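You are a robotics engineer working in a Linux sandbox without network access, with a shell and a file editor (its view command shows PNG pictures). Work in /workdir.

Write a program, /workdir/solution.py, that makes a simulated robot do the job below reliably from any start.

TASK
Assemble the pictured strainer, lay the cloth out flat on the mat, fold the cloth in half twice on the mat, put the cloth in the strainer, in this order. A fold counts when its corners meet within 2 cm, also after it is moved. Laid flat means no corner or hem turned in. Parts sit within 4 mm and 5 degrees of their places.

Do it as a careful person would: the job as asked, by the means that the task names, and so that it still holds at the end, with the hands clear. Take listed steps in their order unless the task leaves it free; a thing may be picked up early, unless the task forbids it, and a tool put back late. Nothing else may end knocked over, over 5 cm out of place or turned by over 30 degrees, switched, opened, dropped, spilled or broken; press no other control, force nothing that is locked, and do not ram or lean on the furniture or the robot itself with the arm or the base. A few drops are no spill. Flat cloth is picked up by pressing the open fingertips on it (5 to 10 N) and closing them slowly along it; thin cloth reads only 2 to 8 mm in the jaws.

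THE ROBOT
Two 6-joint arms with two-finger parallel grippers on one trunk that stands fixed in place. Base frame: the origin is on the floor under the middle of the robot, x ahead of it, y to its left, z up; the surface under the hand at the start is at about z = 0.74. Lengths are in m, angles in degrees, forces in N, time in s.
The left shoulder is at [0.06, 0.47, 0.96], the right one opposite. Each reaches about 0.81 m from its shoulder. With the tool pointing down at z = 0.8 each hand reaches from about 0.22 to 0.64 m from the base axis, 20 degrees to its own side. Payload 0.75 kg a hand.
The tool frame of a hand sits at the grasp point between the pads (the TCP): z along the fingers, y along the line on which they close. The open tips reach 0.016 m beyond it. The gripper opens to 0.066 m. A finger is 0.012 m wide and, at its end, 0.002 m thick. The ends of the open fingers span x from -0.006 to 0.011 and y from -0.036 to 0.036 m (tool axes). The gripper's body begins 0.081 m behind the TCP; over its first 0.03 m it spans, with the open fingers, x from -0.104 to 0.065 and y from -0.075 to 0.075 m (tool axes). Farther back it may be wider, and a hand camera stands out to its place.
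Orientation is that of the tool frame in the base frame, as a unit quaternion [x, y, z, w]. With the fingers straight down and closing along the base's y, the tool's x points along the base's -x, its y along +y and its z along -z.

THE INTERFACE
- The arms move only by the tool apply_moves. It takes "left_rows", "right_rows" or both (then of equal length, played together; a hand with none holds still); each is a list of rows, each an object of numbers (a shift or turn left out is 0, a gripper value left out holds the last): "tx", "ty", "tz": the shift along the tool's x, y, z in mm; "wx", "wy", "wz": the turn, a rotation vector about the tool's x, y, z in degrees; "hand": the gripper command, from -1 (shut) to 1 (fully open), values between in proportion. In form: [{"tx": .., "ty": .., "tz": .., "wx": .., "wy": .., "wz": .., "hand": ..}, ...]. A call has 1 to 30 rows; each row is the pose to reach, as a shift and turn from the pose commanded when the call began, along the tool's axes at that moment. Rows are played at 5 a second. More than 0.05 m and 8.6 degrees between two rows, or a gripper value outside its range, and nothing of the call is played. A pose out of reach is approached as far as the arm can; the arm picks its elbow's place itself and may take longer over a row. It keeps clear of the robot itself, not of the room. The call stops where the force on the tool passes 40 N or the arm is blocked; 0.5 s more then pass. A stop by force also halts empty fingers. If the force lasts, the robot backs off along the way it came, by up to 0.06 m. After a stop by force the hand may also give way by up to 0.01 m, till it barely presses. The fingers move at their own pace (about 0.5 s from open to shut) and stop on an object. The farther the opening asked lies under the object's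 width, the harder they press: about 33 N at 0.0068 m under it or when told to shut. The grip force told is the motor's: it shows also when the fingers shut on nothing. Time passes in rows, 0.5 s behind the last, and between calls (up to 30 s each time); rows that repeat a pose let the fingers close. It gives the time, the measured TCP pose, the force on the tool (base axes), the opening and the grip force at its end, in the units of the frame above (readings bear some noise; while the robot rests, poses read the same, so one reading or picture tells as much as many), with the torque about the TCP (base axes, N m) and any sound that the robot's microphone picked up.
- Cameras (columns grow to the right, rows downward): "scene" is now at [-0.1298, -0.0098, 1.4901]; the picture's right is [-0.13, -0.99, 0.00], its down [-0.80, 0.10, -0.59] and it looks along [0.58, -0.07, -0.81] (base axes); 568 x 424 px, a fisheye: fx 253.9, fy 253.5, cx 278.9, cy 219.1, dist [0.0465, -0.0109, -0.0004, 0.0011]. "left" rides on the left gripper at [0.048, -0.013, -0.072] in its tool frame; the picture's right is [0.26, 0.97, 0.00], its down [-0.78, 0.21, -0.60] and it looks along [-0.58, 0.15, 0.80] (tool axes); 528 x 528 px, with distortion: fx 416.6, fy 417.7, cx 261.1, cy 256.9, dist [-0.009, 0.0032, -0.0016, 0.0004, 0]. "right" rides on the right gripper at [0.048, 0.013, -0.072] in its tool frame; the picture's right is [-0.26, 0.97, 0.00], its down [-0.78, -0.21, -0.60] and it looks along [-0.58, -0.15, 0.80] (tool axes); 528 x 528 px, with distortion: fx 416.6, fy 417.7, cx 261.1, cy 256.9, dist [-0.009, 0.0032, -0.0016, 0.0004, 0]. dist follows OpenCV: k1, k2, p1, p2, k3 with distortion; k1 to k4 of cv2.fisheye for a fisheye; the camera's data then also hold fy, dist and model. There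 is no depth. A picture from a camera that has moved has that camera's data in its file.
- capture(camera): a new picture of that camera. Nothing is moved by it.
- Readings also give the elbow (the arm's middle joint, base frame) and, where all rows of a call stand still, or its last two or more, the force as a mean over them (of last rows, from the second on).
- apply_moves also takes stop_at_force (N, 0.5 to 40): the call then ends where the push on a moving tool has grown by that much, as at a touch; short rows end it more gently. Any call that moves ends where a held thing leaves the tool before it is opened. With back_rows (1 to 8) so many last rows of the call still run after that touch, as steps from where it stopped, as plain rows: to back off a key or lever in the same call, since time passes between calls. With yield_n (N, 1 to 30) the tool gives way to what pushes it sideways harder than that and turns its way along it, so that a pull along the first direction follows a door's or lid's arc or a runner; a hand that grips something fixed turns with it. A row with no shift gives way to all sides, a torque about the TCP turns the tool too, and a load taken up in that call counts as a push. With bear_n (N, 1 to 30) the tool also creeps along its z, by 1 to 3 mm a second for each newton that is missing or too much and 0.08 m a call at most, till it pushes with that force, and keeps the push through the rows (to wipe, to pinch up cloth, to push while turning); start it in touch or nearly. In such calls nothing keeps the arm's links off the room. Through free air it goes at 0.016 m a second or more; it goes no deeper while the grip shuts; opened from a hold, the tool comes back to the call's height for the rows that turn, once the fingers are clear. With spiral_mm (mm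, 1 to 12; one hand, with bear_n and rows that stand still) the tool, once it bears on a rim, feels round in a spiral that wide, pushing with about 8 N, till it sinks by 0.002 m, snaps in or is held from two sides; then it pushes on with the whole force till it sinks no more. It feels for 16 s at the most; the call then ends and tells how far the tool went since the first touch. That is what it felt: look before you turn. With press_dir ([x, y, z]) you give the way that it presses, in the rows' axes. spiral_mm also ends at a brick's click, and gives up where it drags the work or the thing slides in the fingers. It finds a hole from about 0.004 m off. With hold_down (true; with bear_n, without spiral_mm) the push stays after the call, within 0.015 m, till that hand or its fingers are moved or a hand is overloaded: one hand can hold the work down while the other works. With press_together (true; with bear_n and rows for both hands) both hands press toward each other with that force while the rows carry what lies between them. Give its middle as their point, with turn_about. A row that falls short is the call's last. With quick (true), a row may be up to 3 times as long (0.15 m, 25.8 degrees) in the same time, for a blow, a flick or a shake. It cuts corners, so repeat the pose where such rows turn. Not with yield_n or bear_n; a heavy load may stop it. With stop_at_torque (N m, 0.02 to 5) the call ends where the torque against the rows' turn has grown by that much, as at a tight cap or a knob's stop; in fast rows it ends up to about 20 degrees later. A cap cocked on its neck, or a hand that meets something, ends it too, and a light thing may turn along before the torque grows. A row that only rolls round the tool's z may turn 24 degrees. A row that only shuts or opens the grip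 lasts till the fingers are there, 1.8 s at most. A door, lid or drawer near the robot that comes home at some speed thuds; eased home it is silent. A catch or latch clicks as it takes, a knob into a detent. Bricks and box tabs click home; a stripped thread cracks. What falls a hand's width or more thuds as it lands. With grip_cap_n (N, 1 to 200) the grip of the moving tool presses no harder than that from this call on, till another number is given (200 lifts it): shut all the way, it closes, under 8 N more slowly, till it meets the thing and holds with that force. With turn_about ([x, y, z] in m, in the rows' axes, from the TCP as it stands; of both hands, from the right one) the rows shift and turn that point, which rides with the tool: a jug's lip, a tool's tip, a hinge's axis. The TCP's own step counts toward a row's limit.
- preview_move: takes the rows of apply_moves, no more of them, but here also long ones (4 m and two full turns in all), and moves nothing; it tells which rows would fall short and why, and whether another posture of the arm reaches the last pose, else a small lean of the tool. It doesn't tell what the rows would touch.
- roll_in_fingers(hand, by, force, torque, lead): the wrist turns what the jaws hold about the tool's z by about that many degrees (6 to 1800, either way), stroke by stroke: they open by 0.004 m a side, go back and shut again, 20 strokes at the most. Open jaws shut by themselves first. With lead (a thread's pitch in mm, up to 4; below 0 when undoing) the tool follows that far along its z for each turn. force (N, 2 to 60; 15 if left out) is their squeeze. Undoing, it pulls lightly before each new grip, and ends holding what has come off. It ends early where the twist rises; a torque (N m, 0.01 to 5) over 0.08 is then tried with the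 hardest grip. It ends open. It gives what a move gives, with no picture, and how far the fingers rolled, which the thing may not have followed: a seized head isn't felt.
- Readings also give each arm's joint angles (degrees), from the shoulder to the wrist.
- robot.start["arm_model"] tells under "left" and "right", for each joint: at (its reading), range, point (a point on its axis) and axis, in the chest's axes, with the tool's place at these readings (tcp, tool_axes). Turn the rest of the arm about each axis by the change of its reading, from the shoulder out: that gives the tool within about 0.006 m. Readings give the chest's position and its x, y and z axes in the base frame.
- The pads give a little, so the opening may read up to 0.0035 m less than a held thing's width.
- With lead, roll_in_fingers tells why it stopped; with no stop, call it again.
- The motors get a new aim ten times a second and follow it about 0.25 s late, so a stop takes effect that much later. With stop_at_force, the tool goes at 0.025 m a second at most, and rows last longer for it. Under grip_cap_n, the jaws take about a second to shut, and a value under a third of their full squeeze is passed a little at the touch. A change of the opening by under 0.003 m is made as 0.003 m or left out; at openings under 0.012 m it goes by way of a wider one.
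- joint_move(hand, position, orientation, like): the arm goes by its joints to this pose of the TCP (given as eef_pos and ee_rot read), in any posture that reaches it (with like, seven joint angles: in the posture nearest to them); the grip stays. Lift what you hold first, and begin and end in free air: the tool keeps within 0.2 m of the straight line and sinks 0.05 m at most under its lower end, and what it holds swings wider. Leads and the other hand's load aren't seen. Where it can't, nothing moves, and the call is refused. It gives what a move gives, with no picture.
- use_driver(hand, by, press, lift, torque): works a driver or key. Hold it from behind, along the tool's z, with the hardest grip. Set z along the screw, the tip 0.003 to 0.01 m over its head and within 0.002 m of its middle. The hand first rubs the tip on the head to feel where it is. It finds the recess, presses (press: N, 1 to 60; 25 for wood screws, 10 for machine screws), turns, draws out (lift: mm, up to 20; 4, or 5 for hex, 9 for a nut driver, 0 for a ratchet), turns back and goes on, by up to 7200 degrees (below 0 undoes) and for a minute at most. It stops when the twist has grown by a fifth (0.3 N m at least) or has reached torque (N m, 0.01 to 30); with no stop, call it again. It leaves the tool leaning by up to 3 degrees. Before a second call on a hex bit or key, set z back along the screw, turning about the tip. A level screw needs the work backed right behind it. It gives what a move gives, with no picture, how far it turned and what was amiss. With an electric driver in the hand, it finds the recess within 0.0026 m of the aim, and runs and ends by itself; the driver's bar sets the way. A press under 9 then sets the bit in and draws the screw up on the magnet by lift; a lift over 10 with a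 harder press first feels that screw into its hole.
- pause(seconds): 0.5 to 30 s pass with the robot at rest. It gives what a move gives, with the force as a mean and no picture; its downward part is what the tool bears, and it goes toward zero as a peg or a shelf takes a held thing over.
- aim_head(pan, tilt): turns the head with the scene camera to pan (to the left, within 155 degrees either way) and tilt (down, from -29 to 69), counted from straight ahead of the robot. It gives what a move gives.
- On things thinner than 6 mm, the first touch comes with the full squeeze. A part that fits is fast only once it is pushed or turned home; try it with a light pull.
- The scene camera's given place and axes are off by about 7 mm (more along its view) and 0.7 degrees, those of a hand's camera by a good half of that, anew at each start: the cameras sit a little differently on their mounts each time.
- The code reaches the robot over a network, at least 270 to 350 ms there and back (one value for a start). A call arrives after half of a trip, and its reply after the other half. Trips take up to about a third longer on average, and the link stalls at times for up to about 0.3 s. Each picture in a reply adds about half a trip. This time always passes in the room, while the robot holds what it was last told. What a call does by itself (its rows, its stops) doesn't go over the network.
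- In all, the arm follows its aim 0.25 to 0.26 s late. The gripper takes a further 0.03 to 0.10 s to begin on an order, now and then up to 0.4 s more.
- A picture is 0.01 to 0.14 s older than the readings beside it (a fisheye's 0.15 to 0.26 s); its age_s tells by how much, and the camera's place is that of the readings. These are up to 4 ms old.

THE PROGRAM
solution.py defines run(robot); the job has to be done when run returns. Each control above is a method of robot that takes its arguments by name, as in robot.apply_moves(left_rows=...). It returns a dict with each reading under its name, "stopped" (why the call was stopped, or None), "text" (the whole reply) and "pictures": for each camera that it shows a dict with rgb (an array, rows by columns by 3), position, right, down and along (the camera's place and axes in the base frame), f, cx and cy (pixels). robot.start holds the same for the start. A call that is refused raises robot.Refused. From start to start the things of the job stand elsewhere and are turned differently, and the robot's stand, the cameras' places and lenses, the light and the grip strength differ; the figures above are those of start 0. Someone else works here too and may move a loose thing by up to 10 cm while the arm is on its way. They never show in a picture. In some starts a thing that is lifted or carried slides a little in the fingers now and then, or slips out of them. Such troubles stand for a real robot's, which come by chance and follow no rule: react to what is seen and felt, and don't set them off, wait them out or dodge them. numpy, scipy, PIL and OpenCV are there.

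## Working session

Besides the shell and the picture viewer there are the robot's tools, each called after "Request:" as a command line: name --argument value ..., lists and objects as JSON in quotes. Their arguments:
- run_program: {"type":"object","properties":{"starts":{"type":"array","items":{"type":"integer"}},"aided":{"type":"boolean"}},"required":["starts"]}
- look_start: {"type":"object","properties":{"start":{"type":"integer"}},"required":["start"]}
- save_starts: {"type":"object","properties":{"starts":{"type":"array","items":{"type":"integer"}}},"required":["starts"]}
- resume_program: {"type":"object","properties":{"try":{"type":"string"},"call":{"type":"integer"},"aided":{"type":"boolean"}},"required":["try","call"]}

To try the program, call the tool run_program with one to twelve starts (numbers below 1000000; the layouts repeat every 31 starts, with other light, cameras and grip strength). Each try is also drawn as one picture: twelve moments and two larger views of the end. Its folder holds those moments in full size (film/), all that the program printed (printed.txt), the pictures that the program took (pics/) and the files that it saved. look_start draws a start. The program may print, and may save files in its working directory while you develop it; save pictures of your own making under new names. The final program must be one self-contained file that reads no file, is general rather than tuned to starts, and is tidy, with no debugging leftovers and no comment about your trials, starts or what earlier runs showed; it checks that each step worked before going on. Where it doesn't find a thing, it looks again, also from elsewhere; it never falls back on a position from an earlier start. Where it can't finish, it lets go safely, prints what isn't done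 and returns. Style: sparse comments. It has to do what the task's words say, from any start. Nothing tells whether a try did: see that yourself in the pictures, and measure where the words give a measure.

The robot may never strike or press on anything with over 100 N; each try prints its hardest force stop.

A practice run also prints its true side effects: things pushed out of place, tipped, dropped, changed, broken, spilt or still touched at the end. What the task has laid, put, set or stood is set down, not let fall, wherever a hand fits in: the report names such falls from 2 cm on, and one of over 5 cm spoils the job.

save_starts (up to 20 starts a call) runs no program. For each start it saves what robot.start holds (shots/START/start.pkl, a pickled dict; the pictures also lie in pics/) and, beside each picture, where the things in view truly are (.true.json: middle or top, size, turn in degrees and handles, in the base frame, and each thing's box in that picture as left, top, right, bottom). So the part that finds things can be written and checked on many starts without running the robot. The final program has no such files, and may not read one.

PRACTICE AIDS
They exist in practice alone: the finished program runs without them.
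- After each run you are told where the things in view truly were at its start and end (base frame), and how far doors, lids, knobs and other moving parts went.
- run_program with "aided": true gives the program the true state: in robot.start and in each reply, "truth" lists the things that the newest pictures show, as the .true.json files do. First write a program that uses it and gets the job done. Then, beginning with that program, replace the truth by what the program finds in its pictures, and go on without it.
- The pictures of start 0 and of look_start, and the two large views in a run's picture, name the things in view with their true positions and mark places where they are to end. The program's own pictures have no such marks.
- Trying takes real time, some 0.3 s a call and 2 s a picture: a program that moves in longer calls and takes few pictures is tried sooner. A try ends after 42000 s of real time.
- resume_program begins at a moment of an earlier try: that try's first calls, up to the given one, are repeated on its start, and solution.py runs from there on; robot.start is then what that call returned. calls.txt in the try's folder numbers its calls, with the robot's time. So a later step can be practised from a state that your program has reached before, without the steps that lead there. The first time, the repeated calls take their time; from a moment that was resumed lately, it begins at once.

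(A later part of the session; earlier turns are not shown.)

```bash
cd /workdir && cat src/75_steps.py exp/e4.py exp/e2.py
```

```text
# ---------------------------------------------------------------- spreading, folding and stowing the cloth

VARIANT = dict(hem=10, hem_release=0, one=0, one_release=0, two=6, two_release=0, stow=0)  # DBG
RELEASES = [dict(opening=0.06, still=True), dict(opening=0.024, sweep=0.035), dict(opening=0.05, sweep=0.012, lift=0.01), dict(opening=0.02, sweep=0.03, lift=0.005)]  # DBG


# How far along and inward the cloth is held (mm), the closing's angle from inward, opening, slide and scoop.
STYLES = [(20, 20, 45, 22, 11, 0), (20, 20, 45, 22, 11, 3), (18, 18, 45, 30, 15, 4), (12, 25, 0, 22, 11, 2), (25, 12, 90, 22, 11, 2), (14, 14, 45, 24, 12, 4),
          (20, 20, 45, 36, 18, 6), (24, 24, 45, 44, 22, 5), (16, 16, 45, 30, 15, 9), (22, 22, 45, 26, 13, 3), (11, 26, 0, 22, 11, 0), (11, 34, 0, 30, 15, 0)]


def corner_pinch(corner, along, inward, style, deeper=0):
    """A pinch at a corner whose edges run along and inward, and how far along and inward it then holds the cloth."""
    inset, depth, angle, opening, slide, scoop = STYLES[style]
    depth += deeper
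    closing = heading(inward * np.cos(np.radians(angle)) + along * np.sin(np.radians(angle)))
    return Pinch(corner + (along * inset + inward * depth) / 1000, closing, opening / 1000, slide / 1000, scoop, 45), inset / 1000, depth / 1000


def landing(end, way, length, drag):
    """A way for the fingertips that lays hanging cloth down so that it trails behind them."""
    s = np.linspace(0, 1, 8)[:, None]
    return list(end - way * (length + drag) * (1 - s) + UP * length * (1 - 0.25 * s - 0.75 * s ** 2.5))


def part(routes, first, end=None):
    return {arm: route[first:end] for arm, route in routes.items()}


class Laundry(Handling):
    def __init__(self, rig, mat, sieve):
        super().__init__(rig, mat, sieve)
        # The flat cloth's place: on the mat, and as far as it allows in both arms' reach.
        self.place = self.middle + [-0.028, np.clip(-0.4 * self.middle[1], -0.032, 0.01), 0]

    def easy_turn(self, arm, point):
        """The turn about the vertical after which the wrist is in the middle of its range at point."""
        here = tips(arm.tool(arm.goal))
        yaw = heading(-upright(arm.tool(arm.goal))[1][:, 0])
        return arm.bearing(point) - arm.bearing(here) - wrap(yaw - arm.bearing(here))

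    def let_go(self, way, style):
        options = dict(RELEASES[style])
        self.release(way * (not options.pop('still', False)), **options)

    # ------------------------------------------------------------ spreading

    def hang_by_corner(self, sight, skip):
        """Lift the cloth by a corner and draw it down leftward over the mat, so that the opposite corner trails."""
        rig = self.rig
        corners = sight.corners[skip:] + sight.corners[:skip]
        for arm, corner in itertools.product(rig.arms, corners):
            pinches = {arm: Pinch(corner.place + corner.inward * 0.015, heading(corner.inward) + 90, 0.042, slack=45)}
            cost, poses = self.choose(pinches)
            if cost < 8:
                break
        else:
            raise Failed('no corner of the cloth is in reach')
        dbg('CORNER', arm.name, corner.place, corner.doubt, 'off', dbg_off(self, corner.place), cost)  # DBG
        if not self.pinch(pinches, poses):
            return False
        start, p = np.array([0.42, min(self.middle[1], self.middle[1] / 2 + 0.005), 1.13]), self.held_at()[arm]
        if arm is rig.right:
            start, end = start - [0.06, 0.08, 0.04], at([0.34, 0.13], MAT_TOP + 0.02)
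        else:
            end = at(start + [0, 0.36, 0], MAT_TOP + 0.02)
        inward = unit(at(start - p, 0))
        rising = [p + inward * 0.03 + UP * 0.11, at(p + inward * 0.11, 1.09), start]
        if not self.carry({arm: rising}, {arm: np.array([0, 0.6, 1]) * self.easy_turn(arm, start)}):
            return False
        rig.rest(1)
        return self.carry({arm: [start + [0, 0.02, -0.04], end]}, step=0.02) and arm is rig.left

    def open_out(self):
        """The right hand takes the hem near the trailing corner. Stretched and laid down, the cloth shows a whole hem."""
        rig, held = self.rig, self.held_at()[self.rig.left]
        sight = self.look(held - [0, 0.29, 0], 0.15)
        dbg_cloth('kite', self)  # DBG
        if not sight.found:
            return False
        tip = int(np.argmax(norm(sight.outline[:, :2] - held[:2])))
        walks = [sight.walk(tip, way * np.arange(160)) for way in (1, -1)]
        spot = min((walk[np.argmax(norm(walk - walk[0]) > 0.075)] for walk in walks), key=lambda p: p[0])
        inward = sight.inward(spot, 0.02)
        pinches = {rig.right: Pinch(spot + inward * 0.011, heading(inward), 0.032, slack=30)}
        poses = self.choose(pinches)[1]
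        dbg('tip', sight.outline[tip], 'off', dbg_off(self, sight.outline[tip]), norm(sight.outline[tip] - held), 'spot', spot)  # DBG
        if not poses or not self.pinch(pinches, poses):
            return False
        points = self.held_at()
        width, y = norm(points[rig.left] - points[rig.right]), self.middle[1] + 0.055

        def line(x, z, width):
            return {arm: np.array([x, y + arm.side * width / 2, z]) for arm in rig.arms}

        stages = [{arm: at(p - [0, arm.side * 0.02, 0], 0.83) for arm, p in points.items()}, line(0.35, 0.99, width - 0.04)]
        if not self.carry({arm: [stage[arm] for stage in stages] for arm in rig.arms}):
            return False
        if not self.carry({arm: [p] for arm, p in line(0.35, 0.99, width + 0.05).items()}, step=0.008):
            return False
        taut = tips(rig.left.tool())[1] - tips(rig.right.tool())[1]
        dbg('stretched', width, taut, dbg_widths(self))  # DBG
        stages = [line(0.33, 0.96, taut - 0.008), line(0.53, MAT_TOP + 0.014, taut - 0.008)]
        if not self.carry({arm: [stage[arm] for stage in stages] for arm in rig.arms}, step=0.02):
            return False
        self.release()
        return True

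    def hem_job(self, sight, a, b):
        """Pinches at the corners a (left hand) and b, and the way from there to hanging over the mat's far side."""
        rig, along = self.rig, unit(b.place - a.place)
        inward = np.cross(UP, along)
        inward *= np.sign(inward @ (sight.points.mean(0) - a.place))
        pinches = {}
        for arm, corner in zip(rig.arms, (a, b)):
            pinch, inset, depth = corner_pinch(corner.place, along * arm.side, inward, VARIANT['hem'])
            pinches[arm] = pinch
        width = min(max(norm(b.place - a.place), 0.262), 0.272) - 2 * inset + 0.003
        middle, swing = (a.place + b.place) / 2 + inward * depth, wrap(-90 - heading(along))
        end = self.place + [depth - SIDE / 2, 0, 0.008]
        path = landing(end, toward(180), SIDE - depth, 0.015)
        lifts = [middle + inward * 0.01 + UP * 0.04, at(middle + inward * 0.04, 0.87), at(middle * 0.6 + path[0] * 0.4, 0.96),
                 at(middle * 0.3 + path[0] * 0.7, 1.02), path[0] + UP * 0.025]
        shares = [0, 0, 0.4, 0.8, 1] + [1] * len(path)
        widths = width - np.array([0.006, 0.02, 0.02, 0.01, 0] + [0] * len(path))
        routes = {arm: [p - spin(swing * s) @ along * arm.side * w / 2 for p, s, w in zip(lifts + path, shares, widths)] for arm in rig.arms}
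        turns = dict.fromkeys(rig.arms, swing * np.array(shares))
        cost, poses = self.choose(pinches, routes, turns)
        return cost + abs(swing) / 60 + 2 * ((spin(swing) @ inward)[0] < 0), pinches, poses, routes, turns

    def lay_by_hem(self, sight, hems):
        """Lift the cloth by two neighbouring corners and lay it on the mat toward the robot."""
        best = np.inf,
        for doubt, a, b in hems:
            for pair in ((a, b), (b, a)):
                if doubt < best[0] and pair[0].place[1] > pair[1].place[1] - 0.08:
                    job = self.hem_job(sight, *pair)
                    dbg('hem', doubt, job[0], [dbg_off(self, c.place) for c in pair], [c.place[:2] for c in pair])  # DBG
                    best = min(best, (doubt + job[0] / 2,) + job[1:], key=lambda b: b[0])
        if best[0] == np.inf:
            raise Failed('no hem of the cloth is in reach')
        _, pinches, poses, routes, turns = best
        if not (self.pinch(pinches, poses) and self.carry(part(routes, 0, 1)) and self.carry(part(routes, 1, 5), part(turns, 1, 5))):
            return False
        self.rig.rest(0.8)
        if not self.carry(part(routes, 5), step=0.018):
            return False
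        dbg_cloth('laid', self)  # DBG
        self.let_go(toward(180), VARIANT['hem_release'])
        return True

    def lies_flat(self, sight):
        if sight.area < 0.93:
            return False
        corners, sides, stray = sight.rectangle()
        dbg('flat?', sight.area, mm(sides[:3]), mm(sides[3:]), stray, [dbg_off(self, p) for p in corners], corners.mean(0) - self.place, heading(corners[3] + corners[2] - corners[0] - corners[1]))  # DBG
        return (sides.min() > 0.256 and stray < 0.012 and norm((corners.mean(0) - self.place)[:2]) < 0.03
                and abs(heading(corners[3] + corners[2] - corners[0] - corners[1])) < 8)

    def spread(self, sight=None):
        """Lay the cloth flat on the mat; returns the sight of it."""
        hem_tries = misses = 0
        for _ in range(14):
            sight = sight or self.find()
            DBG['pairs'] = None; dbg_cloth('STATE', self)  # DBG
            if self.lies_flat(sight):
                return sight
            hems = [hem for hem in sight.hems() if hem[0] < 13]
            by_hem = hems and sight.area > 0.42 and hem_tries < (3 if sight.area > 0.7 else 2)
            try:
                if by_hem:
                    hem_tries += 1
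                    done = self.lay_by_hem(sight, hems[:3])
                else:
                    hem_tries = 0
                    done = self.hang_by_corner(sight, misses % 3) and self.open_out()
                    misses = 0 if done else misses + 1
            except Failed as trouble:
                dbg('TROUBLE', trouble)  # DBG
                hem_tries, done = 3 if by_hem else 0, False
            dbg('STEP', 'hem' if by_hem else 'corner', done, dbg_widths(self))  # DBG
            if self.holding:
                self.put_down()
            sight = self.find(self.place + [0, 0.03 * (not by_hem), 0] if done else sight.middle)
        raise Failed('the cloth could not be laid flat')

    # ------------------------------------------------------------ folding

    def fold_job(self, pinches, ends):
        """The cost, poses and routes for making the pinches and carrying them over to the ends in a low arch."""
        angles = np.radians(np.arange(20, 181, 20))[:, None]
        routes = {}
        for arm, pinch in pinches.items():
            start = at(pinch.spot, MAT_TOP)
            routes[arm] = list(start + (ends[arm] - start) * (1 - np.cos(angles)) / 2 + UP * 0.07 * np.sin(angles))
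        return self.choose(pinches, routes) + (pinches, routes)

    def fold(self, job, way, release):
        cost, poses, pinches, routes = job
        ends = {arm: route[-1] for arm, route in (routes or {}).items()}  # DBG
        dbg('fold plan', cost)  # DBG
        if not poses:
            raise Failed('the hands do not reach across the cloth')
        if not self.pinch(pinches, poses) or not self.carry(part(routes, 0, 1), step=0.015):
            dbg('FOLD MISSED', dbg_widths(self))  # DBG
            return False
        dbg_cloth('lifted', self, DBG['pairs']); dbg(dbg_widths(self))  # DBG
        if not self.carry(part(routes, 1), step=0.02, lean=np.cross(-way, UP) * 35 * (release == 3)):
            dbg('FOLD LOST', dbg_widths(self))  # DBG
            return False
        self.rig.settle(self.holding, 0.002, 2, 2)
        dbg_cloth('carried', self, DBG['pairs']); dbg(dbg_widths(self), [(mm(tips(arm.tool()) - ends[arm]), int(norm(upright(arm.tool())[0]))) for arm in ends]); [self.rig.look(arm) for arm in ends]  # DBG
        self.let_go(way, release)
        return True

    def fold_once(self, sight):
        """The far corners onto the near ones."""
        near_left, near_right, far_right, far_left = sight.rectangle()[0]
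        way, pinches, ends = unit(near_left + near_right - far_left - far_right), {}, {}
        DBG['pairs'] = [(dbg_ids(self, a)[0], dbg_ids(self, b)[0]) for a, b in ((far_left, near_left), (far_right, near_right))]  # DBG
        spare = max(0, norm(near_left - near_right) - norm(far_left - far_right) - 0.002) / 2
        for arm, far, near in zip(self.rig.arms, (far_left, far_right), (near_left, near_right)):
            for deeper in range(0, 31, 6):
                pinches[arm], inset, depth = corner_pinch(far, unit(far_right - far_left) * arm.side, unit(near - far), VARIANT['one'], deeper)
                if any(self.grips(arm, pinches[arm], flip) for flip in (90, -90)):
                    break
            dbg('deeper', deeper)  # DBG
            ends[arm] = at(near + unit(near_right - near_left) * arm.side * (inset + spare) - way * depth, MAT_TOP + 0.008)
        return self.fold(self.fold_job(pinches, ends), way, VARIANT['one_release'])

    def fold_again(self, sight):
        """The left end onto the right one: the right hand takes the two corners, the left hand the end of the fold."""
        rig = self.rig
        near_left, near_right, far_right, far_left = sight.quad()
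        way, across = unit(near_right + far_right - near_left - far_left), unit(far_left + far_right - near_left - near_right)
        DBG['pairs'] = [(a, b) for a in dbg_ids(self, near_left, 2) for b in dbg_ids(self, near_right, 2)]  # DBG
        for deeper in range(0, 31, 6):
            corners, inset, depth = corner_pinch(near_left, across, way, VARIANT['two'], deeper)
            if any(self.grips(rig.right, corners, flip) for flip in (90, -90)):
                break
        dbg('deeper', deeper)  # DBG
        crease = Pinch(far_left + way * 0.018 - across * 0.02, heading(way - across), 0.03, 0.015, 3, 45)
        ends = {rig.right: at(near_right + across * inset - way * depth, MAT_TOP + 0.012),
                rig.left: at(far_right - way * 0.018 - across * 0.02, MAT_TOP + 0.016)}
        return self.fold(self.fold_job({rig.right: corners, rig.left: crease}, ends), way, VARIANT['two_release'])

    # ------------------------------------------------------------ stowing

    def stow(self, sight):
        """Take the four corners together and lay the folded cloth into the sieve."""
        arm, quad = self.rig.right, sight.quad()
        diagonal = unit(quad[3] - quad[1])
        depth, opening = [(0.018, 0.056), (0.025, 0.066)][VARIANT['stow']]
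        pinches = {arm: Pinch(quad[1] + diagonal * depth, heading(diagonal) + 90, opening)}
        mesh, length = self.sieve[:3, 3] + UP * MESH_HEIGHT, norm(quad[3] - quad[1]) - depth
        start = pinches[arm].spot
        path = landing(mesh - diagonal * (length - depth) / 2 + UP * 0.012, -diagonal, length, -0.02)
        route = [start + diagonal * 0.01 + UP * 0.035, start + diagonal * 0.06 + UP * 0.13, at(start + diagonal * 0.1, 1.02), at(path[0], 1.02)]
        self.rig.park(self.rig.left)
        cost, poses = self.choose(pinches, {arm: route + path})
        dbg('stow plan', cost)  # DBG
        if not poses:
            raise Failed('the folded cloth is out of reach')
        if not self.pinch(pinches, poses):
            return False
        dbg_cloth('stack pinched', self, []); self.rig.look(arm)  # DBG
        if not self.carry({arm: route[:3]}, step=0.02):
            return False
        dbg_cloth('stack lifted', self, []); dbg(dbg_widths(self)); self.rig.look()  # DBG
        if not self.carry({arm: route[3:]}, step=0.02):
            return False
        self.rig.rest(1)
        if not self.carry({arm: path}, step=0.016):
            return False
        dbg_cloth('stack laid', self, [])  # DBG
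        self.release(opening=0.04)
        return True


def cloth_trials(robot, rig, mat, sieve, s, plan='1 12 12 12s', limit=1500):
    work = Laundry(rig, mat, sieve)
    sight = None

    def attempt(step):
        try:
            done = step(sight)
        except Failed as e:
            dbg('TROUBLE', e); done = False
        if work.holding:
            work.put_down()
        return done

    for t, steps in enumerate(plan.split()):
        k = s * 4 + t
        VARIANT.update(hem=(10, 11, 1)[k % 3], hem_release=(k // 3) % 3, one=(k + k // 6) % 6, one_release=(k + k // 4) % 4,
                       two=6 + (k + k // 4) % 4, two_release=(k + k // 16) % 4, stow=s % 2)
        dbg('VARIANT', s, t, VARIANT)
        for _ in range(3):
            if DBG['t'] > limit:
                return
            sight = work.spread(sight)
            dbg_cloth('FLAT', work)
            done = attempt(work.fold_once)
            sight = work.find(work.place - [0.06 * done, 0, 0], 0.17 if done else 0.19)
            if done:
                break
            VARIANT['one'] = (VARIANT['one'] + 1) % 6; dbg('VARIANT', s, t, VARIANT)
        q, sides, stray = sight.rectangle()
        dbg_cloth('FOLD1', work, DBG['pairs']); dbg('strip', sight.area, np.round(sides * 1000), stray)
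        if '2' in steps and sight.area < 0.6:
            done = attempt(work.fold_again)
            sight = work.find(work.place - [0.06, 0.06 * done, 0], 0.14 if done else 0.19)
            q, sides, stray = sight.rectangle()
            dbg_cloth('FOLD2', work, DBG['pairs']); dbg('square', done, sight.area, np.round(sides * 1000), stray)
            if ('s' in steps or DBG['t'] > limit - 150) and sight.area < 0.36:
                done = attempt(work.stow)
                sight = work.look(sieve[:3, 3], 0.13)
                dbg_cloth('STOWED', work, []); dbg(done, sight.area)
                break
    rig.park()


def run(robot):
    rig = Rig(robot)
    mat = calibrate(rig)
    note('cal', mat=mat, cams={a.name: (a.balance, a.fingers) for a in rig.arms} | {'scene': (rig.scene_balance, None)}, true_mat=np.array(truth('mat')[0]['top']))
    try:
        sieve = assemble(rig, mat)
        note('state', sieve=sieve, mat=mat, scene=(rig.scene_error, rig.scene_balance), arms={a.name: dict(a.__dict__) for a in rig.arms})
        cloth_trials(robot, rig, mat, sieve, which(robot))
    except Exception as e:
        dbg('FAILED', e, traceback.format_exc()); print('FAILED', e)


def run(robot):
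    rig = Rig(robot)
    mat = calibrate(rig)
    try:
        assemble(rig, mat)
    except Failed as e:
        dbg('FAILED', e, traceback.format_exc()); print('FAILED', e)
    rig.look()
```

```bash
cd /workdir && cat src/85_dbg.py build.py dry3.py sumr.py; cat src/30_fit.py
```

```text
# ---- debugging (development builds only)
import pickle, time, os, traceback
DBG = dict(calls=[], notes=[], t=0.0, truth={}, n=0, pics=0, file=None, draw=os.environ.get('DRAW'))
np.set_printoptions(suppress=True, precision=4, linewidth=200)


def dbg(*a):
    if DBG['file'] is None:
        DBG['file'] = open(os.environ.get('DBGLOG', 'dbg.txt'), 'w')
    print(f"[{DBG['n']} {DBG['t']:.0f}s p{DBG['pics']}]", *[np.round(x, 4) if isinstance(x, (float, np.ndarray)) else x for x in a], file=DBG['file'], flush=True)


def note(tag, **k):
    DBG['notes'].append((tag, DBG['n'], k))


def dbg_view(view):
    view.index = DBG['pics']
    note('view', index=view.index, T=view.T, arm=view.arm.name if view.arm else None, cloth=DBG['truth'].get('cloth'))


def dbg_play(rig, paths, forces, last):
    if rig.stopped:
        dbg('STOPPED', rig.stopped)
    for arm in paths:
        if last:
            note('play', arm=arm.name, goal=arm.goal, q=arm.q, aim=arm.aim, way=arm.way, bias=arm.bias, n=len(paths[arm]), force=(forces or {}).get(arm), T=arm.tool(), G=arm.tool(arm.goal), width=arm.width)


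def dbg_fit(pairs, T, seen, agree):
    if DBG['draw']:
        ims = {}
        for (shape, view), e in zip(pairs, seen):
            k = 3 if view.fisheye else 1.5
            if view not in ims:
                ims[view] = cv2.resize(np.ascontiguousarray(view.raw[..., ::-1]), None, fx=k, fy=k, interpolation=cv2.INTER_CUBIC)
            for pts, col in ((shape.outline(view, T)[1], (255, 0, 0)), (e[1], (0, 0, 255))):
                for u in pts:
                    cv2.circle(ims[view], tuple(int(x) for x in np.clip(((u + .5) * k - .5) * 8, -9999, 99999)), 9, col, -1, cv2.LINE_AA, 3)
        DBG['fits'] = DBG.get('fits', 0) + 1
        for view, im in ims.items():
            cv2.putText(im, f'{agree:.2f}', (5, 40), 0, 0.8, (0, 255, 255), 2)
            cv2.imwrite(f"{DBG['draw']}/fit_{DBG['fits']:03d}_{view.index:03d}.png", im)


def mm(d):
    return np.round(np.asarray(d) * ([1000] * 3 + [57.3] * 3)[:np.shape(d)[-1]], 1)


def dbg_image(name, im):
    if DBG['draw']:
        cv2.imwrite(f"{DBG['draw']}/{name}_{DBG['pics']:03d}.png", im)


def truth(name):
    return DBG['truth'].get(name)


class Recorder:
    def __init__(s, robot):
        s.robot, s.start, s.Refused = robot, robot.start, robot.Refused
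        s.keep(robot.start)

    def keep(s, r):
        DBG['t'] = r.get('time_s', DBG['t'])
        names = {t['name'] for t in r.get('truth') or []}
        for n in names:
            DBG['truth'][n] = [t for t in r['truth'] if t['name'] == n]

    def __getattr__(s, name):
        def call(**k):
            try:
                r = getattr(s.robot, name)(**k)
            except s.Refused as e:
                DBG['calls'].append((name, k, str(e))); dbg('REFUSED', name, e)
                raise
            DBG['n'] += 1; DBG["pics"] += len(r.get("pictures", {})); s.keep(r)
            DBG['calls'].append((name, k, {a: (b if a != 'pictures' else {c: {x: y for x, y in p.items() if x != 'rgb'} for c, p in b.items()}) for a, b in r.items()}))
            if 'sound' in r['text'] or 'heard' in r['text']:
                dbg('SOUND', [l for l in r['text'].split('\n') if 'sound' in l or 'heard' in l])
            return r
        return call


def recorded(fn):
    def run(robot):
        t0 = time.process_time()
        try:
            fn(Recorder(robot))
        except BaseException:
            dbg(traceback.format_exc())
            raise
        finally:
            dbg('cpu', time.process_time() - t0)
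            if not os.environ.get('DBGLOG'):
                pickle.dump((robot.start, DBG['calls'], DBG['notes']), open('log.pkl', 'wb'))
    return run



def last_force(arm):
    return [c for c in DBG['calls'] if not isinstance(c[2], str)][-1][2].get(arm.name + '_ft_force')


def dbg_sight(s):
    note('sight', views=[v.index for v in s.views], centre=s.plan.points[s.plan.shape[0] // 2, s.plan.shape[1] // 2], cloth=DBG['truth'].get('cloth'))
    if DBG['draw']:
        ims = []
        for v in s.views:
            rgb, seen = s.plan.map(v, v.rgb)
            im = np.ascontiguousarray(np.uint8(np.clip(rgb * seen[..., None], 0, 255))[..., ::-1])
            c = np.round(s.plan.cell(s.outline)).astype(int)
            im[c[:, 0], c[:, 1]] = (255, 0, 0)
            ims.append(im[::-1, ::-1])
        cv2.imwrite(f"{DBG['draw']}/sight_{DBG['pics']:03d}.png", np.hstack(ims))


SIGS = {0: (.275, .09, 1.066), 1: (.363, .208, 1.044), 2: (.418, .251, .985), 3: (.281, .069, 1.068), 4: (.328, .13, .984), 5: (.343, .087, 1.006), 6: (.333, .12, 1.039), 7: (.328, .132, 1.026), 8: (.275, .091, 1.062), 9: (.324, .144, 1.061), 10: (.336, .111, 1.033), 11: (.355, .221, 1.027), 12: (.374, .239, .985), 13: (.322, .146, 1.0), 14: (.321, .15, 1.04), 15: (.261, .126, 1.073)}


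def which(robot):
    return min(SIGS, key=lambda s: norm(np.array(SIGS[s]) - robot.start['left_eef_pos']))


def true_corners(mat):
    c = np.array(truth('cloth')[0]['own_corners'])
    return apply(mat, c - truth('mat')[0]['top'])


def show(tag, mat):
    c = true_corners(mat)
    dbg(tag, 'open', truth('cloth')[0]['lies_open'], 'top', truth('cloth')[0]['top_z'], np.round((c - [0, mat[1, 3], MAT_TOP]) * 1000).astype(int).tolist(),
        'sides', np.round(norm(c - np.roll(c, -1, 0)) * 1000).astype(int))
    return c


def restore(robot):
    import zlib, base64
    states = pickle.loads(zlib.decompress(base64.b64decode(STATES)))
    st = states[min(states, key=lambda k: abs(k - robot.start['time_s']))]
    rig = Rig.__new__(Rig)
    rig.robot, rig.stopped = robot, None
    rig.left, rig.right = rig.arms = Arm.__new__(Arm), Arm.__new__(Arm)
    rig.scene_error, rig.scene_balance = st['scene']
    for arm, name in zip(rig.arms, ('left', 'right')):
        arm.lens = (np.array([417., 417.]), np.array([261., 257.]))
        arm.__dict__.update(st['arms'][name])
    rig.rest(0.5)
    for arm in rig.arms:
        arm.goal, arm.lost = arm.q, True
    DBG['truth'] = {**st['truth'], **DBG['truth']}
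    dbg('restored', st['start'])
    note('cal', mat=st['mat'], cams={a.name: (a.balance, a.fingers) for a in rig.arms} | {'scene': (rig.scene_balance, None)}, true_mat=np.array(truth('mat')[0]['top']))
    return rig, st['mat'], st['sieve']



def dbg_cloth(tag, work, pairs=None):
    if not truth('cloth'):
        return
    c = true_corners(work.mat)
    DBG['corners'] = c
    if pairs is None:
        return show(tag, work.mat)
    dbg(tag, 'open', truth('cloth')[0]['lies_open'], 'gaps', [(mm(c[a] - c[b]).round().astype(int).tolist(), int(round((c[a, 2] - MAT_TOP) * 1000))) for a, b in pairs],
        'most', int(1000 * norm(c[:, None] - c[None]).max()), mm(c - [0, work.mat[1, 3], MAT_TOP]).round().astype(int).tolist())


def dbg_ids(work, p, count=1):
    return np.argsort(norm(true_corners(work.mat)[:, :2] - p[:2]))[:count].tolist() if truth('cloth') else [0] * count


def dbg_off(work, p):
    return int(1000 * norm(true_corners(work.mat)[:, :2] - p[:2]).min()) if truth('cloth') else -1


def dbg_widths(work):
    return [round(arm.width * 1000, 1) for arm in work.rig.arms]
"""build.py MAIN [final | RUN:CALL...]: concatenates src/ with the given main into solution.py; starts embed stored calibrations"""
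import sys,glob,re,pickle,zlib,base64
main=sys.argv[1]; final=sys.argv[2:]==['final']
parts=[f for f in sorted(glob.glob('/workdir/src/[0-8]*.py')) if not(final and 'dbg' in f)]+main.split('+')
s=''.join(open(f).read() for f in parts)
if final: s=''.join(l for l in s.splitlines(True) if not l.rstrip().endswith('# DBG')); s=re.sub(r'\n{4,}','\n\n\n',s).rstrip()+'\n'
else:
    states={}
    for spec in sys.argv[2:]:
        run,call=spec.split(':'); t=[float(l.split()[1]) for l in open(f'/workdir/runs/{run}/calls.txt') if l.split()[0]==call][0]
        states[t]=pickle.load(open(f"/workdir/state/{re.search(r'start([0-9]+)',run)[1]}.pkl",'rb'))[1]
    s+='\n\nrun = recorded(run)\nSTATES = '+repr(base64.b64encode(zlib.compress(pickle.dumps(states))).decode())+'\n'
open('/workdir/solution.py','w').write(s); compile(s,'solution.py','exec')
"""dry3.py [steps]: plans every cloth step kinematically on made-up outlines, for each place of the mat"""
import sys,os,pickle,time,numpy as np,cv2,replay,traceback
os.environ['DBGLOG']='/tmp/dbg.txt'
m=replay.module(); rows=[0]; worst={}
def play(rig,paths,widths=None,forces=None,**o):
    for i in range(len(next(iter(paths.values())))):
        for arm,p in paths.items():
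            worst['jump']=max(worst.get('jump',0),np.abs(p[i]-arm.goal).max()); arm.goal=arm.q=arm.aim=p[i]; arm.width=0.002
        g=m.hand_gap(*(a.tool() for a in rig.arms)); worst['gap']=min(worst.get('gap',1),g)
        if g<0.003: worst[traceback.extract_stack()[-3].name+str(traceback.extract_stack()[-3].lineno)]=g
    rows[0]+=len(p); return True
def sync(rig,arm,q): arm.goal=arm.q=arm.aim=q; arm.lost=False
m.Rig.play=play; m.Rig.sync=sync; m.Rig.rest=lambda *a:None; m.Rig.settle=lambda *a:True; m.Rig.look=lambda rig,arm=None:None; m.last_force=lambda a:0
Real=m.Sight
def made(poly):
    s=Real.__new__(Real); poly=np.array(poly,float); s.plan=plan=m.Plan(m.at(poly.mean(0),m.MAT_TOP+0.001),0.3,0.3,0.001)
    mask=np.zeros(plan.shape,np.uint8); cv2.fillPoly(mask,[np.int32(np.round(plan.cell(poly)[:,::-1]))],1); s.mask=mask>0
    s.outline=plan.place(cv2.findContours(mask,0,1)[0][0][:,0,::-1]); s.points=plan.points[s.mask]; s.maps=[]
    s.area=s.mask.sum()*1e-6/m.SIDE**2; s.found=s.whole=True; s.middle=s.points.mean(0); s.shading=lambda p:0.02; return s
def setup(my):
    st=pickle.load(open('state/6.pkl','rb'))[1]; rig=m.Rig.__new__(m.Rig); rig.stopped=None
    rig.left,rig.right=rig.arms=m.Arm.__new__(m.Arm),m.Arm.__new__(m.Arm)
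    for arm,name in zip(rig.arms,('left','right')):
        arm.lens=(np.array([417.,417.]),np.array([261.,257.])); arm.__dict__.update(st['arms'][name])
    d=np.array([0,my-st['mat'][1,3],0]); return m.Laundry(rig,m.shifted(st['mat'],d),m.shifted(st['sieve'],d))
def rect(c,hx,hy,a=0): return [(c+m.spin(a)@[x,y,0])[:2] for x,y in ((-hx,hy),(-hx,-hy),(hx,-hy),(hx,hy))]
if __name__=='__main__':
  for my in (-0.05,0,0.05,0.1):
    w=setup(my); p=w.place; nxt=[None]; m.Sight=lambda *a,**k:nxt[0]
    def corner():
        nxt[0]=made([(0.42,min(my,my/2)+0.36),(0.35,min(my,my/2)+0.06),(0.41,min(my,my/2)),(0.48,min(my,my/2)+0.08)])
        w.look(np.array([0.6,my+0.33,0.74])); return w.hang_by_corner(made([(0.68,my+0.38),(0.58,my+0.39),(0.55,my+0.3),(0.57,my+0.25),(0.6,my+0.23),(0.66,my+0.27)]),0) and w.open_out()
    def hem(poly):
        s=made(poly); w.look(s.middle); return w.lay_by_hem(s,s.hems()[:1])
    def var(f,**k):
        def g(): m.VARIANT.update(k); return f()
        return g
    one=lambda:(w.look(p),w.fold_once(made(rect(p,.135,.135,2))))[1]
    two=lambda:(w.look(p-[.06,0,0],.17),w.fold_again(made(rect(p-[.0675,0,0],.069,.135,2))))[1]
    stow=lambda:(w.look(p-[.06,.06,0],.14),w.stow(made(rect(p-[.0675,.0675,0],.069,.069,2))),w.look(w.sieve[:3,3],.13))[1]
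    steps=dict(corner=corner,tri=lambda:hem([(0.53,my+0.23),(0.31,my+0.06),(0.47,my-0.155),(0.53,my-0.11)]),strip=lambda:hem(rect(p-[.0675,0,0],.069,.135)),
        side=lambda:hem(rect(p,.135,.11)),one2=var(one,one=2,one_release=3),one3=var(one,one=3,one_release=0),one4=var(one,one=4,one_release=1),two6=var(two,two=6,two_release=3),two7=var(two,two=7,two_release=1),two8=var(two,two=8),stow0=var(stow,stow=0),stow1=var(stow,stow=1))
    out=[]
    for name,f in steps.items():
        if sys.argv[1:] and name not in sys.argv[1:]: continue
        rows[0]=0; worst.clear(); t=time.time(); m.dbg('=====',my,name)
        try: r=f()
        except m.Failed as e: r='FAILED '+str(e); m.dbg(traceback.format_exc()); w.holding=[]
        print(my,name,r,'rows',rows[0],'cpu %.1f'%(time.time()-t),{k:round(float(v),3) for k,v in worst.items()},flush=True)
"""sumr.py RUN [starts]: one line per cloth step"""
import sys,glob,re
run=sys.argv[1]
ds=[f'runs/{run}_start{s}' for s in sys.argv[2:]] or sorted(glob.glob(f'runs/{run}_start*'),key=lambda d:int(d.split('start')[1]))
for d in ds:
    L=open(d+'/dbg.txt').read().split('\n'); line=''
    print('==',d)
    for l in L:
        m=re.match(r'\[(\d+) (\d+)s p(\d+)\] (.*)',l)
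        if not m: continue
        n,t,p,x=m.groups(); w=x.split()
        if w[0]=='STATE':
            if line: print(line)
            line=f"{n}/p{p} open {w[2]}"
        elif w[0]=='CORNER': line+=f" C{w[1][0]} off{w[-2]}"
        elif w[0]=='hem': line+=' hem(%s %s %s)'%(w[1][:4],w[2][:3],re.search(r'\[(\d+, \d+)\]',x)[1])
        elif w[0]=='pinched': line+=' P'+'/'.join(str(round(float(v)*1000,1)) for v in re.findall(r"', ([\d.e-]+),",x))
        elif w[0]=='kite': line+=f" kite{w[2]} {x.split('sides')[1]}"
        elif w[0]=='tip': line+=' tip'+re.search(r'off (\d+) ([\d.]{4})',x)[0][3:]
        elif w[0]=='stretched': line+=f' str{w[1][:5]}>{w[2][:5]}'
        elif w[0]=='STEP': line+=' '+w[2][0]
        elif w[0]=='STOPPED': line+=' STOP:'+('arm' if 'other arm' in x else 'slip' if 'left the tool' in x else x[8:60])
        elif w[0] in('TROUBLE','NO'): line+=' !'+x[:50]
        elif w[0] in('FLAT','FOLD1','FOLD2','STOWED','FOLD'): print(line); line=f'{n}/p{p} '+x[:130]
    print(line)

# ---------------------------------------------------------------- fitting shapes to pictures

class Shape:
    """A rigid thing made of boxes (low corner, high corner; mm), with points along their edges."""

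    def __init__(self, boxes, feature, keep=None, spacing=6):
        self.boxes = np.array(boxes, float) / 1000
        self.feature = feature
        points, tangents = [], []
        for box in self.boxes:
            for axis, ends in itertools.product(range(3), itertools.product((0, 1), repeat=2)):
                length = box[1, axis] - box[0, axis]
                count = int(length * 1000 / (spacing if length > 0.04 else 3))
                edge = np.tile(box[np.insert(ends, axis, 0), range(3)], (count, 1))
                edge[:, axis] += (np.arange(count) + 0.5) * length / max(count, 1)
                points.append(edge)
                tangents.append(np.tile(np.eye(3)[axis], (count, 1)))
        points, tangents = np.concatenate(points), np.concatenate(tangents)
        kept = np.ones(len(points), bool) if keep is None else keep(points * 1000)
        self.points, self.tangents = points[kept], tangents[kept]

    def depth(self, T, eye, targets):
        """How far along the rays from the eye to the targets the thing is met (1 is at the target)."""
        origin = apply(inverse(T), eye)
        rays = apply(inverse(T), targets) - origin
        t = (self.boxes - origin)[None] / np.where(np.abs(rays) < 1e-9, 1e-9, rays)[:, None, None]
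        enter, leave = t.min(2).max(2), t.max(2).min(2)
        return np.where((enter < leave) & (leave > 0), enter, np.inf).min(1)

    def outline(self, view, T, others=()):
        """The edge points on the visible silhouette: their indices, pixels and outward pixel normals."""
        P = apply(T, self.points)
        side = unit(np.cross(self.tangents @ T[:3, :3].T, P - view.eye)) * 0.0005
        a, b = (np.isfinite(self.depth(T, view.eye, P + s * side)) for s in (1, -1))
        on = a != b
        P, side, tangents = P[on], (side * np.where(a, -1, 1)[:, None])[on], self.tangents[on] @ T[:3, :3].T
        beyond = P + side * norm(P - view.eye)[:, None] / view.f[0] * 5000
        free = ~np.isfinite(self.depth(T, view.eye, beyond))
        for shape, S in others:
            free &= shape.depth(S, view.eye, beyond) > (99 if shape.feature is self.feature else 1)
            free &= shape.depth(S, view.eye, P - side) > 1
        pixels = view.project(P)
        normals = unit(view.project(P + 0.001 * tangents) - pixels)[:, ::-1] * [1, -1]
        normals *= np.sign(((view.project(P + side) - pixels) * normals).sum(1))[:, None]
        free &= view.sample(~view.hidden, pixels) > 0.99
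        return np.flatnonzero(on)[free], pixels[free], normals[free]

    def edges(self, view, T, reach, others=(), innermost=False):
        """Where the outline is seen, up to reach (m) away: points, pixels, normals, and which sought and found run along y."""
        chosen, pixels, normals = self.outline(view, T, others)
        points, lengthwise = self.points[chosen], self.tangents[chosen, 1] > 0
        half = 1.5 if view.fisheye else 2.5
        reach = max(1.5, reach * view.f[0] / norm(T[:3, 3] - view.eye))
        k = int(2 * half)
        steps = np.arange(-int(2 * reach) - k, int(2 * reach) + k + 1) / 2
        line = pixels[:, None] + normals[:, None] * steps[None, :, None]
        value = view.sample(self.feature(view), line)
        bad = view.sample(view.hidden | view.dark, line, 1) > 0.5
        if innermost:
            value = np.minimum.accumulate(np.where(bad, 1, value), 1)
        drop = np.where(bad[:, :-2 * k] | bad[:, 2 * k:], 0, value[:, :-2 * k] - value[:, 2 * k:])
        drop += 0.3 * (value[:, k - 1:-k - 1] - value[:, k + 1:len(steps) - k + 1]) * (drop > 0)
        best = np.argmax(drop * (1 - 0.4 * (steps[k:-k] / reach) ** 2), 1)
        index = np.arange(len(points))
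        window = line[index[:, None], best[:, None] + np.arange(2 * k + 1)]
        colour = np.stack([view.sample(view.rgb[..., c], window) for c in range(3)], -1)
        contrast = colour[:, 0] - colour[:, -1]
        share = ((colour - colour[:, -1:]) * contrast[:, None]).sum(2) / ((contrast ** 2).sum(1)[:, None] + 1)
        found = window[:, 0] + normals * (np.clip(share, 0, 1).sum(1) / 2 - 0.25)[:, None]
        good = drop[index, best] > 0.45
        clear = ~bad[:, len(steps) // 2 - k] & ~bad[:, len(steps) // 2 + k]
        return points[good], found[good], normals[good], lengthwise[clear | good], lengthwise[good]

    def distance(self, T, points):
        own = apply(inverse(T), points)[:, None]
        return norm(np.maximum(np.maximum(self.boxes[:, 0] - own, own - self.boxes[:, 1]), 0)).min()


def fit(shapes, views, T, spread, reaches=(0.012, 0.006, 0.003, 0.002), others=()):
    """The pose near T that matches the views, and the share of the outline that agrees with it both ways."""
    spread, x = np.asarray(spread, float), np.zeros(6)
    pairs = list(itertools.product(shapes, views))

    def residuals(x):
        S = nudged(T, x * spread)
        return np.concatenate([misfit(view, S, edges) for (_, view), edges in zip(pairs, seen)]) / 1.5

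    for reach in reaches:
        seen = [shape.edges(view, nudged(T, x * spread), reach, others) for shape, view in pairs]
        x = least_squares(residuals, x, max(0.5, reach * 250), 3)
    sought, found = (np.concatenate([edges[k] for edges in seen]) for k in (3, 4))
    found = found[np.abs(residuals(x)) < 1]
    agree = min((found == way).sum() / max(6, (sought == way).sum()) for way in (False, True))
    dbg_fit(pairs, nudged(T, x * spread), seen, agree)  # DBG
    return nudged(T, x * spread), agree


def search(plan, image, bands, angles):
    """Best score and angle in each cell for a pattern of bands (weight, from and to |x|, from and to |y|; mm)."""
    size = int(np.hypot(max(b[2] for b in bands), max(b[4] for b in bands)) / 1000 / plan.step) + 1
    grid = np.stack(np.mgrid[-size:size + 1, -size:size + 1], -1) * plan.step * 1000
    scores = []
    for angle in angles:
        x, y = np.abs(grid @ spin(angle)[:2, :2]).transpose(2, 0, 1)
        masks = [(x >= x0) & (x <= x1) & (y >= y0) & (y <= y1) for _, x0, x1, y0, y1 in bands]
        kernel = sum(band[0] * mask / mask.sum() for band, mask in zip(bands, masks))
        scores.append(cv2.filter2D(np.float32(image), -1, np.float32(kernel), borderType=cv2.BORDER_CONSTANT))
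    return np.max(scores, 0), np.asarray(angles)[np.argmax(scores, 0)]


def best_pose(plan, score, angle, z=TABLE):
    cell = np.unravel_index(np.argmax(score), score.shape)
    return pose(at(plan.place(cell), z), spin(angle[cell])), score[cell]


def hull(plan, views, feature):
    """The least of a feature over the views that see each cell."""
    maps = [plan.map(view, feature(view)) for view in views]
    least = np.min([np.where(seen, value, np.inf) for value, seen in maps], 0)
    return np.where(np.isfinite(least), least, 0)


def misfit(view, T, edges):
    points, pixels, normals = edges[:3]
    return ((view.project(apply(T, points)) - pixels) * normals).sum(1)


def ramp(value, low, high):
    return np.clip((value - low) / (high - low), 0, 1)


def woodiness(view):
    return ramp(view.red, -0.05, 0.12) * ramp(view.blue, -0.12, -0.25)


def blueness(view):
    return ramp(view.blue - 0.5 * view.red, -0.2, 0.02)


ON_TABLE = [0.02, 0.02, 1e-5, 1e-5, 1e-5, 0.1]
MAT = Shape([[(-175, -175, -4), (175, 175, 0)]], woodiness, lambda p: np.abs(p[:, :2]).min(1) < 155, spacing=10)
MAT_OFF_SIEVE = Shape(MAT.boxes * 1000, woodiness, lambda p: (np.abs(p[:, :2]).min(1) < 155) & (p[:, 1] < 140), spacing=10)
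MAT_HALF = 0.175
MAT_COLOUR = np.exp([0.24, 0.0, -0.44])


# ---------------------------------------------------------------- calibration on the mat

# Point looked at (from the mat's middle, y toward the arm), yaw from the arm's bearing, lean, sideways lean, distance.
CALIBRATION_VIEWS = [(-0.02, 0.03, 0, 5, 0, 0.42), (-0.10, 0.10, -50, -15, 10, 0.30), (0.04, 0.08, 45, 0, -15, 0.30),
                     (-0.06, 0.02, 10, 25, 0, 0.24), (-0.08, 0.08, 95, -10, -20, 0.32), (0.03, 0.10, -90, -10, 22, 0.28),
                     (-0.10, 0.11, 0, -28, 0, 0.24), (0.00, 0.02, -35, 12, 25, 0.34)]


def find_mat(rig):
    for tilt in (45, 52, 38):
        rig.take(rig.robot.aim_head(pan=0, tilt=tilt))
        view = rig.look()
        plan = Plan([0.5, 0, MAT_TOP], 0.4, 0.7, 0.003)
        wood, _ = plan.map(view, woodiness(view))
        mask = largest(cv2.morphologyEx((wood > 0.5).astype(np.uint8), cv2.MORPH_OPEN, disc(13)))
        if mask.any():
            centre, size, angle = plan.box(mask)
            if np.abs(size - 2 * MAT_HALF).max() < 0.06:
                return pose(centre, spin(wrap(angle, 90))), view
    raise Failed('the mat was not found')


def white_balance(views, mat):
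    plan = Plan(mat[:3, 3], 0.13, 0.13, 0.01)
    colours = np.concatenate([rgb[seen] for rgb, seen in (plan.map(view, view.raw) for view in views)])
    colours = colours[(colours.max(1) < 245) & (colours.min(1) > 40)]
    if len(colours) < 50:
        return np.ones(3)
    return np.clip(MAT_COLOUR / np.median(colours / colours[:, 1:2], 0), 0.85, 1.15)


def cork_matches(views, mat, span):
    """Pairs of rays, from two views each, that meet the same spot of the mat's grain."""
    plan, half = Plan(mat[:3, 3], 0.19, 0.19, 0.0008), 20
    grain, clear, detail = [], [], []
    for view in views:
        grey, wood, seen = plan.map(view, view.raw[..., 1:].mean(2), woodiness(view))
        detail.append((view.eye[2] - MAT_TOP) / norm(plan.points - view.eye) ** 2)
        good = seen & (blur(wood, 2) > 0.3) & (detail[-1] > 1.2)
        grain.append((blur(grey, 1.2) - blur(grey, 5)) * good)
        clear.append(cv2.erode(good.astype(np.uint8), np.ones((2 * half + 7,) * 2)))
    spots = [[] for _ in views]
    pairs = []
    for i, j in itertools.product(range(62, plan.shape[0] - 61, 35), repeat=2):
        seen = [k for k in range(len(views)) if clear[k][i, j]]
        if len(seen) < 2:
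            continue
        first = max(seen, key=lambda k: detail[k][i, j])
        patch = grain[first][i - half:i + half + 1, j - half:j + half + 1]
        spots[first].append((i, j))
        for k in set(seen) - {first}:
            wide = half + span
            score = cv2.matchTemplate(grain[k][i - wide:i + wide + 1, j - wide:j + wide + 1], patch, cv2.TM_CCOEFF_NORMED)
            a, b = np.unravel_index(np.argmax(score), score.shape)
            if score[a, b] > 0.45 and 0 < min(a, b) and max(a, b) < 2 * span:
                fine = [(s[0] - s[2]) / (2 * (s[0] - 2 * s[1] + s[2]) - 1e-9) for s in (score[a - 1:a + 2, b], score[a, b - 1:b + 2])]
                spots[k].append((i + a - span + fine[0], j + b - span + fine[1]))
                pairs.append([(first, len(spots[first]) - 1), (k, len(spots[k]) - 1)])
    rays = [view.own_rays(view.project(plan.place(s))) if s else np.zeros((0, 3)) for view, s in zip(views, spots)]
    offsets = np.cumsum([0] + [len(s) for s in spots])
    return rays, np.array([[offsets[k] + n for k, n in pair] for pair in pairs], int).reshape(-1, 2)


def calibrate(rig):
    """Find the errors of both arms and all cameras from pictures of the mat. Returns the mat's pose."""
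    rig.park()
    mat, scene = find_mat(rig)
    rig.scene_balance = white_balance([scene], mat)
    views = []
    for arm in rig.arms:
        own = []
        for dx, dy, yaw, lean, sideways, distance in CALIBRATION_VIEWS:
            for inward in np.arange(0, 0.2, 0.02):
                target = mat[:3, 3] + [dx, dy * arm.side, 0]
                target -= toward(arm.bearing(target)) * inward
                look = arm.bearing(target) + yaw * arm.side
                R = turn(toward(look) * np.radians(-sideways * arm.side)) @ tool_down(look, lean)
                T = arm.viewpoint(target, R, distance)
                if arm.reach(T, margin=6) is not None:
                    rig.travel({arm: T})
                    own.append(rig.look(arm))
                    break
        rig.park(arm)
        brightest = np.sort([blur(view.raw.max(2), 1) for view in own], 0)[-2]
        arm.fingers = cv2.dilate(cv2.morphologyEx((brightest < 105).astype(np.uint8), cv2.MORPH_OPEN, disc(4)), disc(4)) > 0
        arm.balance = white_balance(own, mat)
        for view in own:
            view.hidden = arm.fingers
            view.develop(arm.balance)
        views += own
    scene.develop(rig.scene_balance)

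    def use(x):
        for arm, errors in zip(rig.arms, (x[:18], x[18:36])):
            arm.set_errors(errors * ERROR_SPREAD)
        for view in views:
            view.T = view.arm.tool(view.q) @ view.arm.mount
        rig.scene_error = x[36:42] * np.r_[[0.006] * 3, [0.01] * 3]
        scene.T = nudged(scene.given, rig.scene_error)
        return nudged(mat, np.r_[x[42:44] * 0.03, 0, 0, 0, x[44] * 0.05])

    def residuals(x):
        S = use(x)
        r = [misfit(view, S, edges) / 2 for view, edges in zip(views + [scene], outlines)]
        if len(pairs):
            spots = np.concatenate([view.land(own, MAT_TOP) for view, own in zip(views, rays)])
            r.append((spots[pairs[:, 0]] - spots[pairs[:, 1]])[:, :2].ravel() / 0.0008)
        return np.concatenate(r)

    x = np.zeros(45)
    x = x + DBG.get('x0', 0)  # DBG
    for coarse in (MAT_OFF_SIEVE, MAT, MAT_OFF_SIEVE, MAT):
        pairs = []
        for reach, span, scale in ((0.06, 0, 15), (0.04, 0, 6), (0.025, 0, 3), (0.012, 0, 2),
                                   (0.006, 24, 2), (0.004, 16, 1), (0.003, 6, 0.4)):
            S = use(x)
            outlines = [(MAT if span else coarse).edges(view, S, reach, innermost=True) for view in views + [scene]]
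            if span:
                rays, pairs = cork_matches(views, S, span)
            x = least_squares(residuals, x, scale, 3)
            dbg('calib', reach, len(pairs), np.median(np.abs(residuals(x))), np.percentile(np.abs(residuals(x)), 90))  # DBG
        if np.percentile(np.abs(residuals(x)), 90) < 1.2:
            break
    if np.median(np.abs(residuals(x))) > 0.6:
        raise Failed('the arms could not be calibrated on the mat')
    dbg('errors', x, use(x)[:3, 3])  # DBG
    return use(x)
```

```bash
cd /workdir && cat replay.py | head -60; cat snap.py; grep -h STOPPED runs/018_*/dbg.txt | cut -c1-220 | sed 's/^\[[^]]*\]//' | sed 's/[0-9.-]\+/N/g' | sort | uniq -c | sort -rn | head -20
```

```text
"""replay.py RUN_DIR [draw]: runs solution.py on the logged replies of a try"""
import sys,os,pickle,glob,cv2,numpy as np,runpy,shutil
class End(BaseException): pass
class Fake:
    class Refused(Exception): pass
    def __init__(s,d):
        s.start,s.calls,s.notes=pickle.load(open(d+'/log.pkl','rb')); s.i=0
        s.pics=[f for f in sorted(glob.glob(d+'/pics/*.png'),key=lambda f:int(os.path.basename(f).split('_')[0])) if not os.path.basename(f).startswith('000_')]
        n=sum(len(c[2]['pictures']) for c in s.calls if not isinstance(c[2],str)); s.pics=s.pics[len(s.pics)-n:]; s.k=0
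    def __getattr__(s,name):
        def call(**k):
            if s.i>=len(s.calls) or s.calls[s.i][0]!=name: raise End(f'replay ends at call {s.i}')
            r=s.calls[s.i][2]; s.i+=1
            if isinstance(r,str): raise s.Refused(r)
            r=dict(r); r['pictures']={c:dict(p) for c,p in r['pictures'].items()}
            for c,p in r['pictures'].items():
                assert c in s.pics[s.k]; p['rgb']=cv2.imread(s.pics[s.k])[...,::-1].copy(); s.k+=1
            return r
        return call
def module(path='/workdir/solution.py'):
    os.environ.setdefault('DBGLOG','/tmp/dbg.txt')
    import importlib.util
    sp=importlib.util.spec_from_file_location('sol',path); m=importlib.util.module_from_spec(sp); sp.loader.exec_module(m); return m
if __name__=='__main__':
    if len(sys.argv)>2:
        shutil.rmtree('/workdir/draw',ignore_errors=True); os.makedirs('/workdir/draw'); os.environ['DRAW']='/workdir/draw'
    try: module().run(Fake(sys.argv[1]))
    except End as e: print(e)
"""snap.py RUN...: stores the calibration of a try in state/ for resumed experiments"""
import sys,pickle,os,numpy as np,replay
os.environ['DBGLOG']='/dev/null'
for run in sys.argv[1:]:
    m=replay.module(f'/workdir/runs/{run}/solution.py'); fake=replay.Fake('/workdir/runs/'+run)
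    rig=m.Rig(m.Recorder(fake)); mat=m.calibrate(rig); sieve=m.assemble(rig,mat)
    key=tuple([c for c in fake.calls if not isinstance(c[2],str) and 'scene' in c[2]['pictures']][-1][2]['pictures']['scene']['position'])
    st=dict(arms={a.name:a.__dict__ for a in rig.arms},scene=(rig.scene_error,rig.scene_balance),mat=mat,sieve=sieve,truth=m.DBG['truth'],start=int(run.split('start')[1]))
    pickle.dump((key,st),open(f"state/{st['start']}.pkl",'wb')); print(run,key,fake.i)
     23  STOPPED stopped in row N (right hand): the force on the tool passed its limit at N N (the readings are from after the stop); the commanded pose is now the measured one
     15  STOPPED left hand out of reach, approached as far as the arm can: row N (row N: the arm would meet the other arm; short by N m and N degrees)
      8  STOPPED stopped in row N (left hand): the held thing left the tool; the commanded pose is now the measured one
      6  STOPPED stopped in row N (right hand): the held thing left the tool; the commanded pose is now the measured one
      4  STOPPED stopped in row N (left hand): the arm was blocked (hand on the other arm); the commanded pose is now the measured one
      2  STOPPED stopped in row N (left hand): the force on the tool passed its limit at N N (the readings are from after the stop) (hand on the other arm); the commanded pose is now the measured one
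      2  STOPPED stopped in row N (left hand): the arm was blocked; the commanded pose is now the measured one
      1  STOPPED right hand out of reach, approached as far as the arm can: row N (row N: the arm is stretched; short by N m and N degrees)
```

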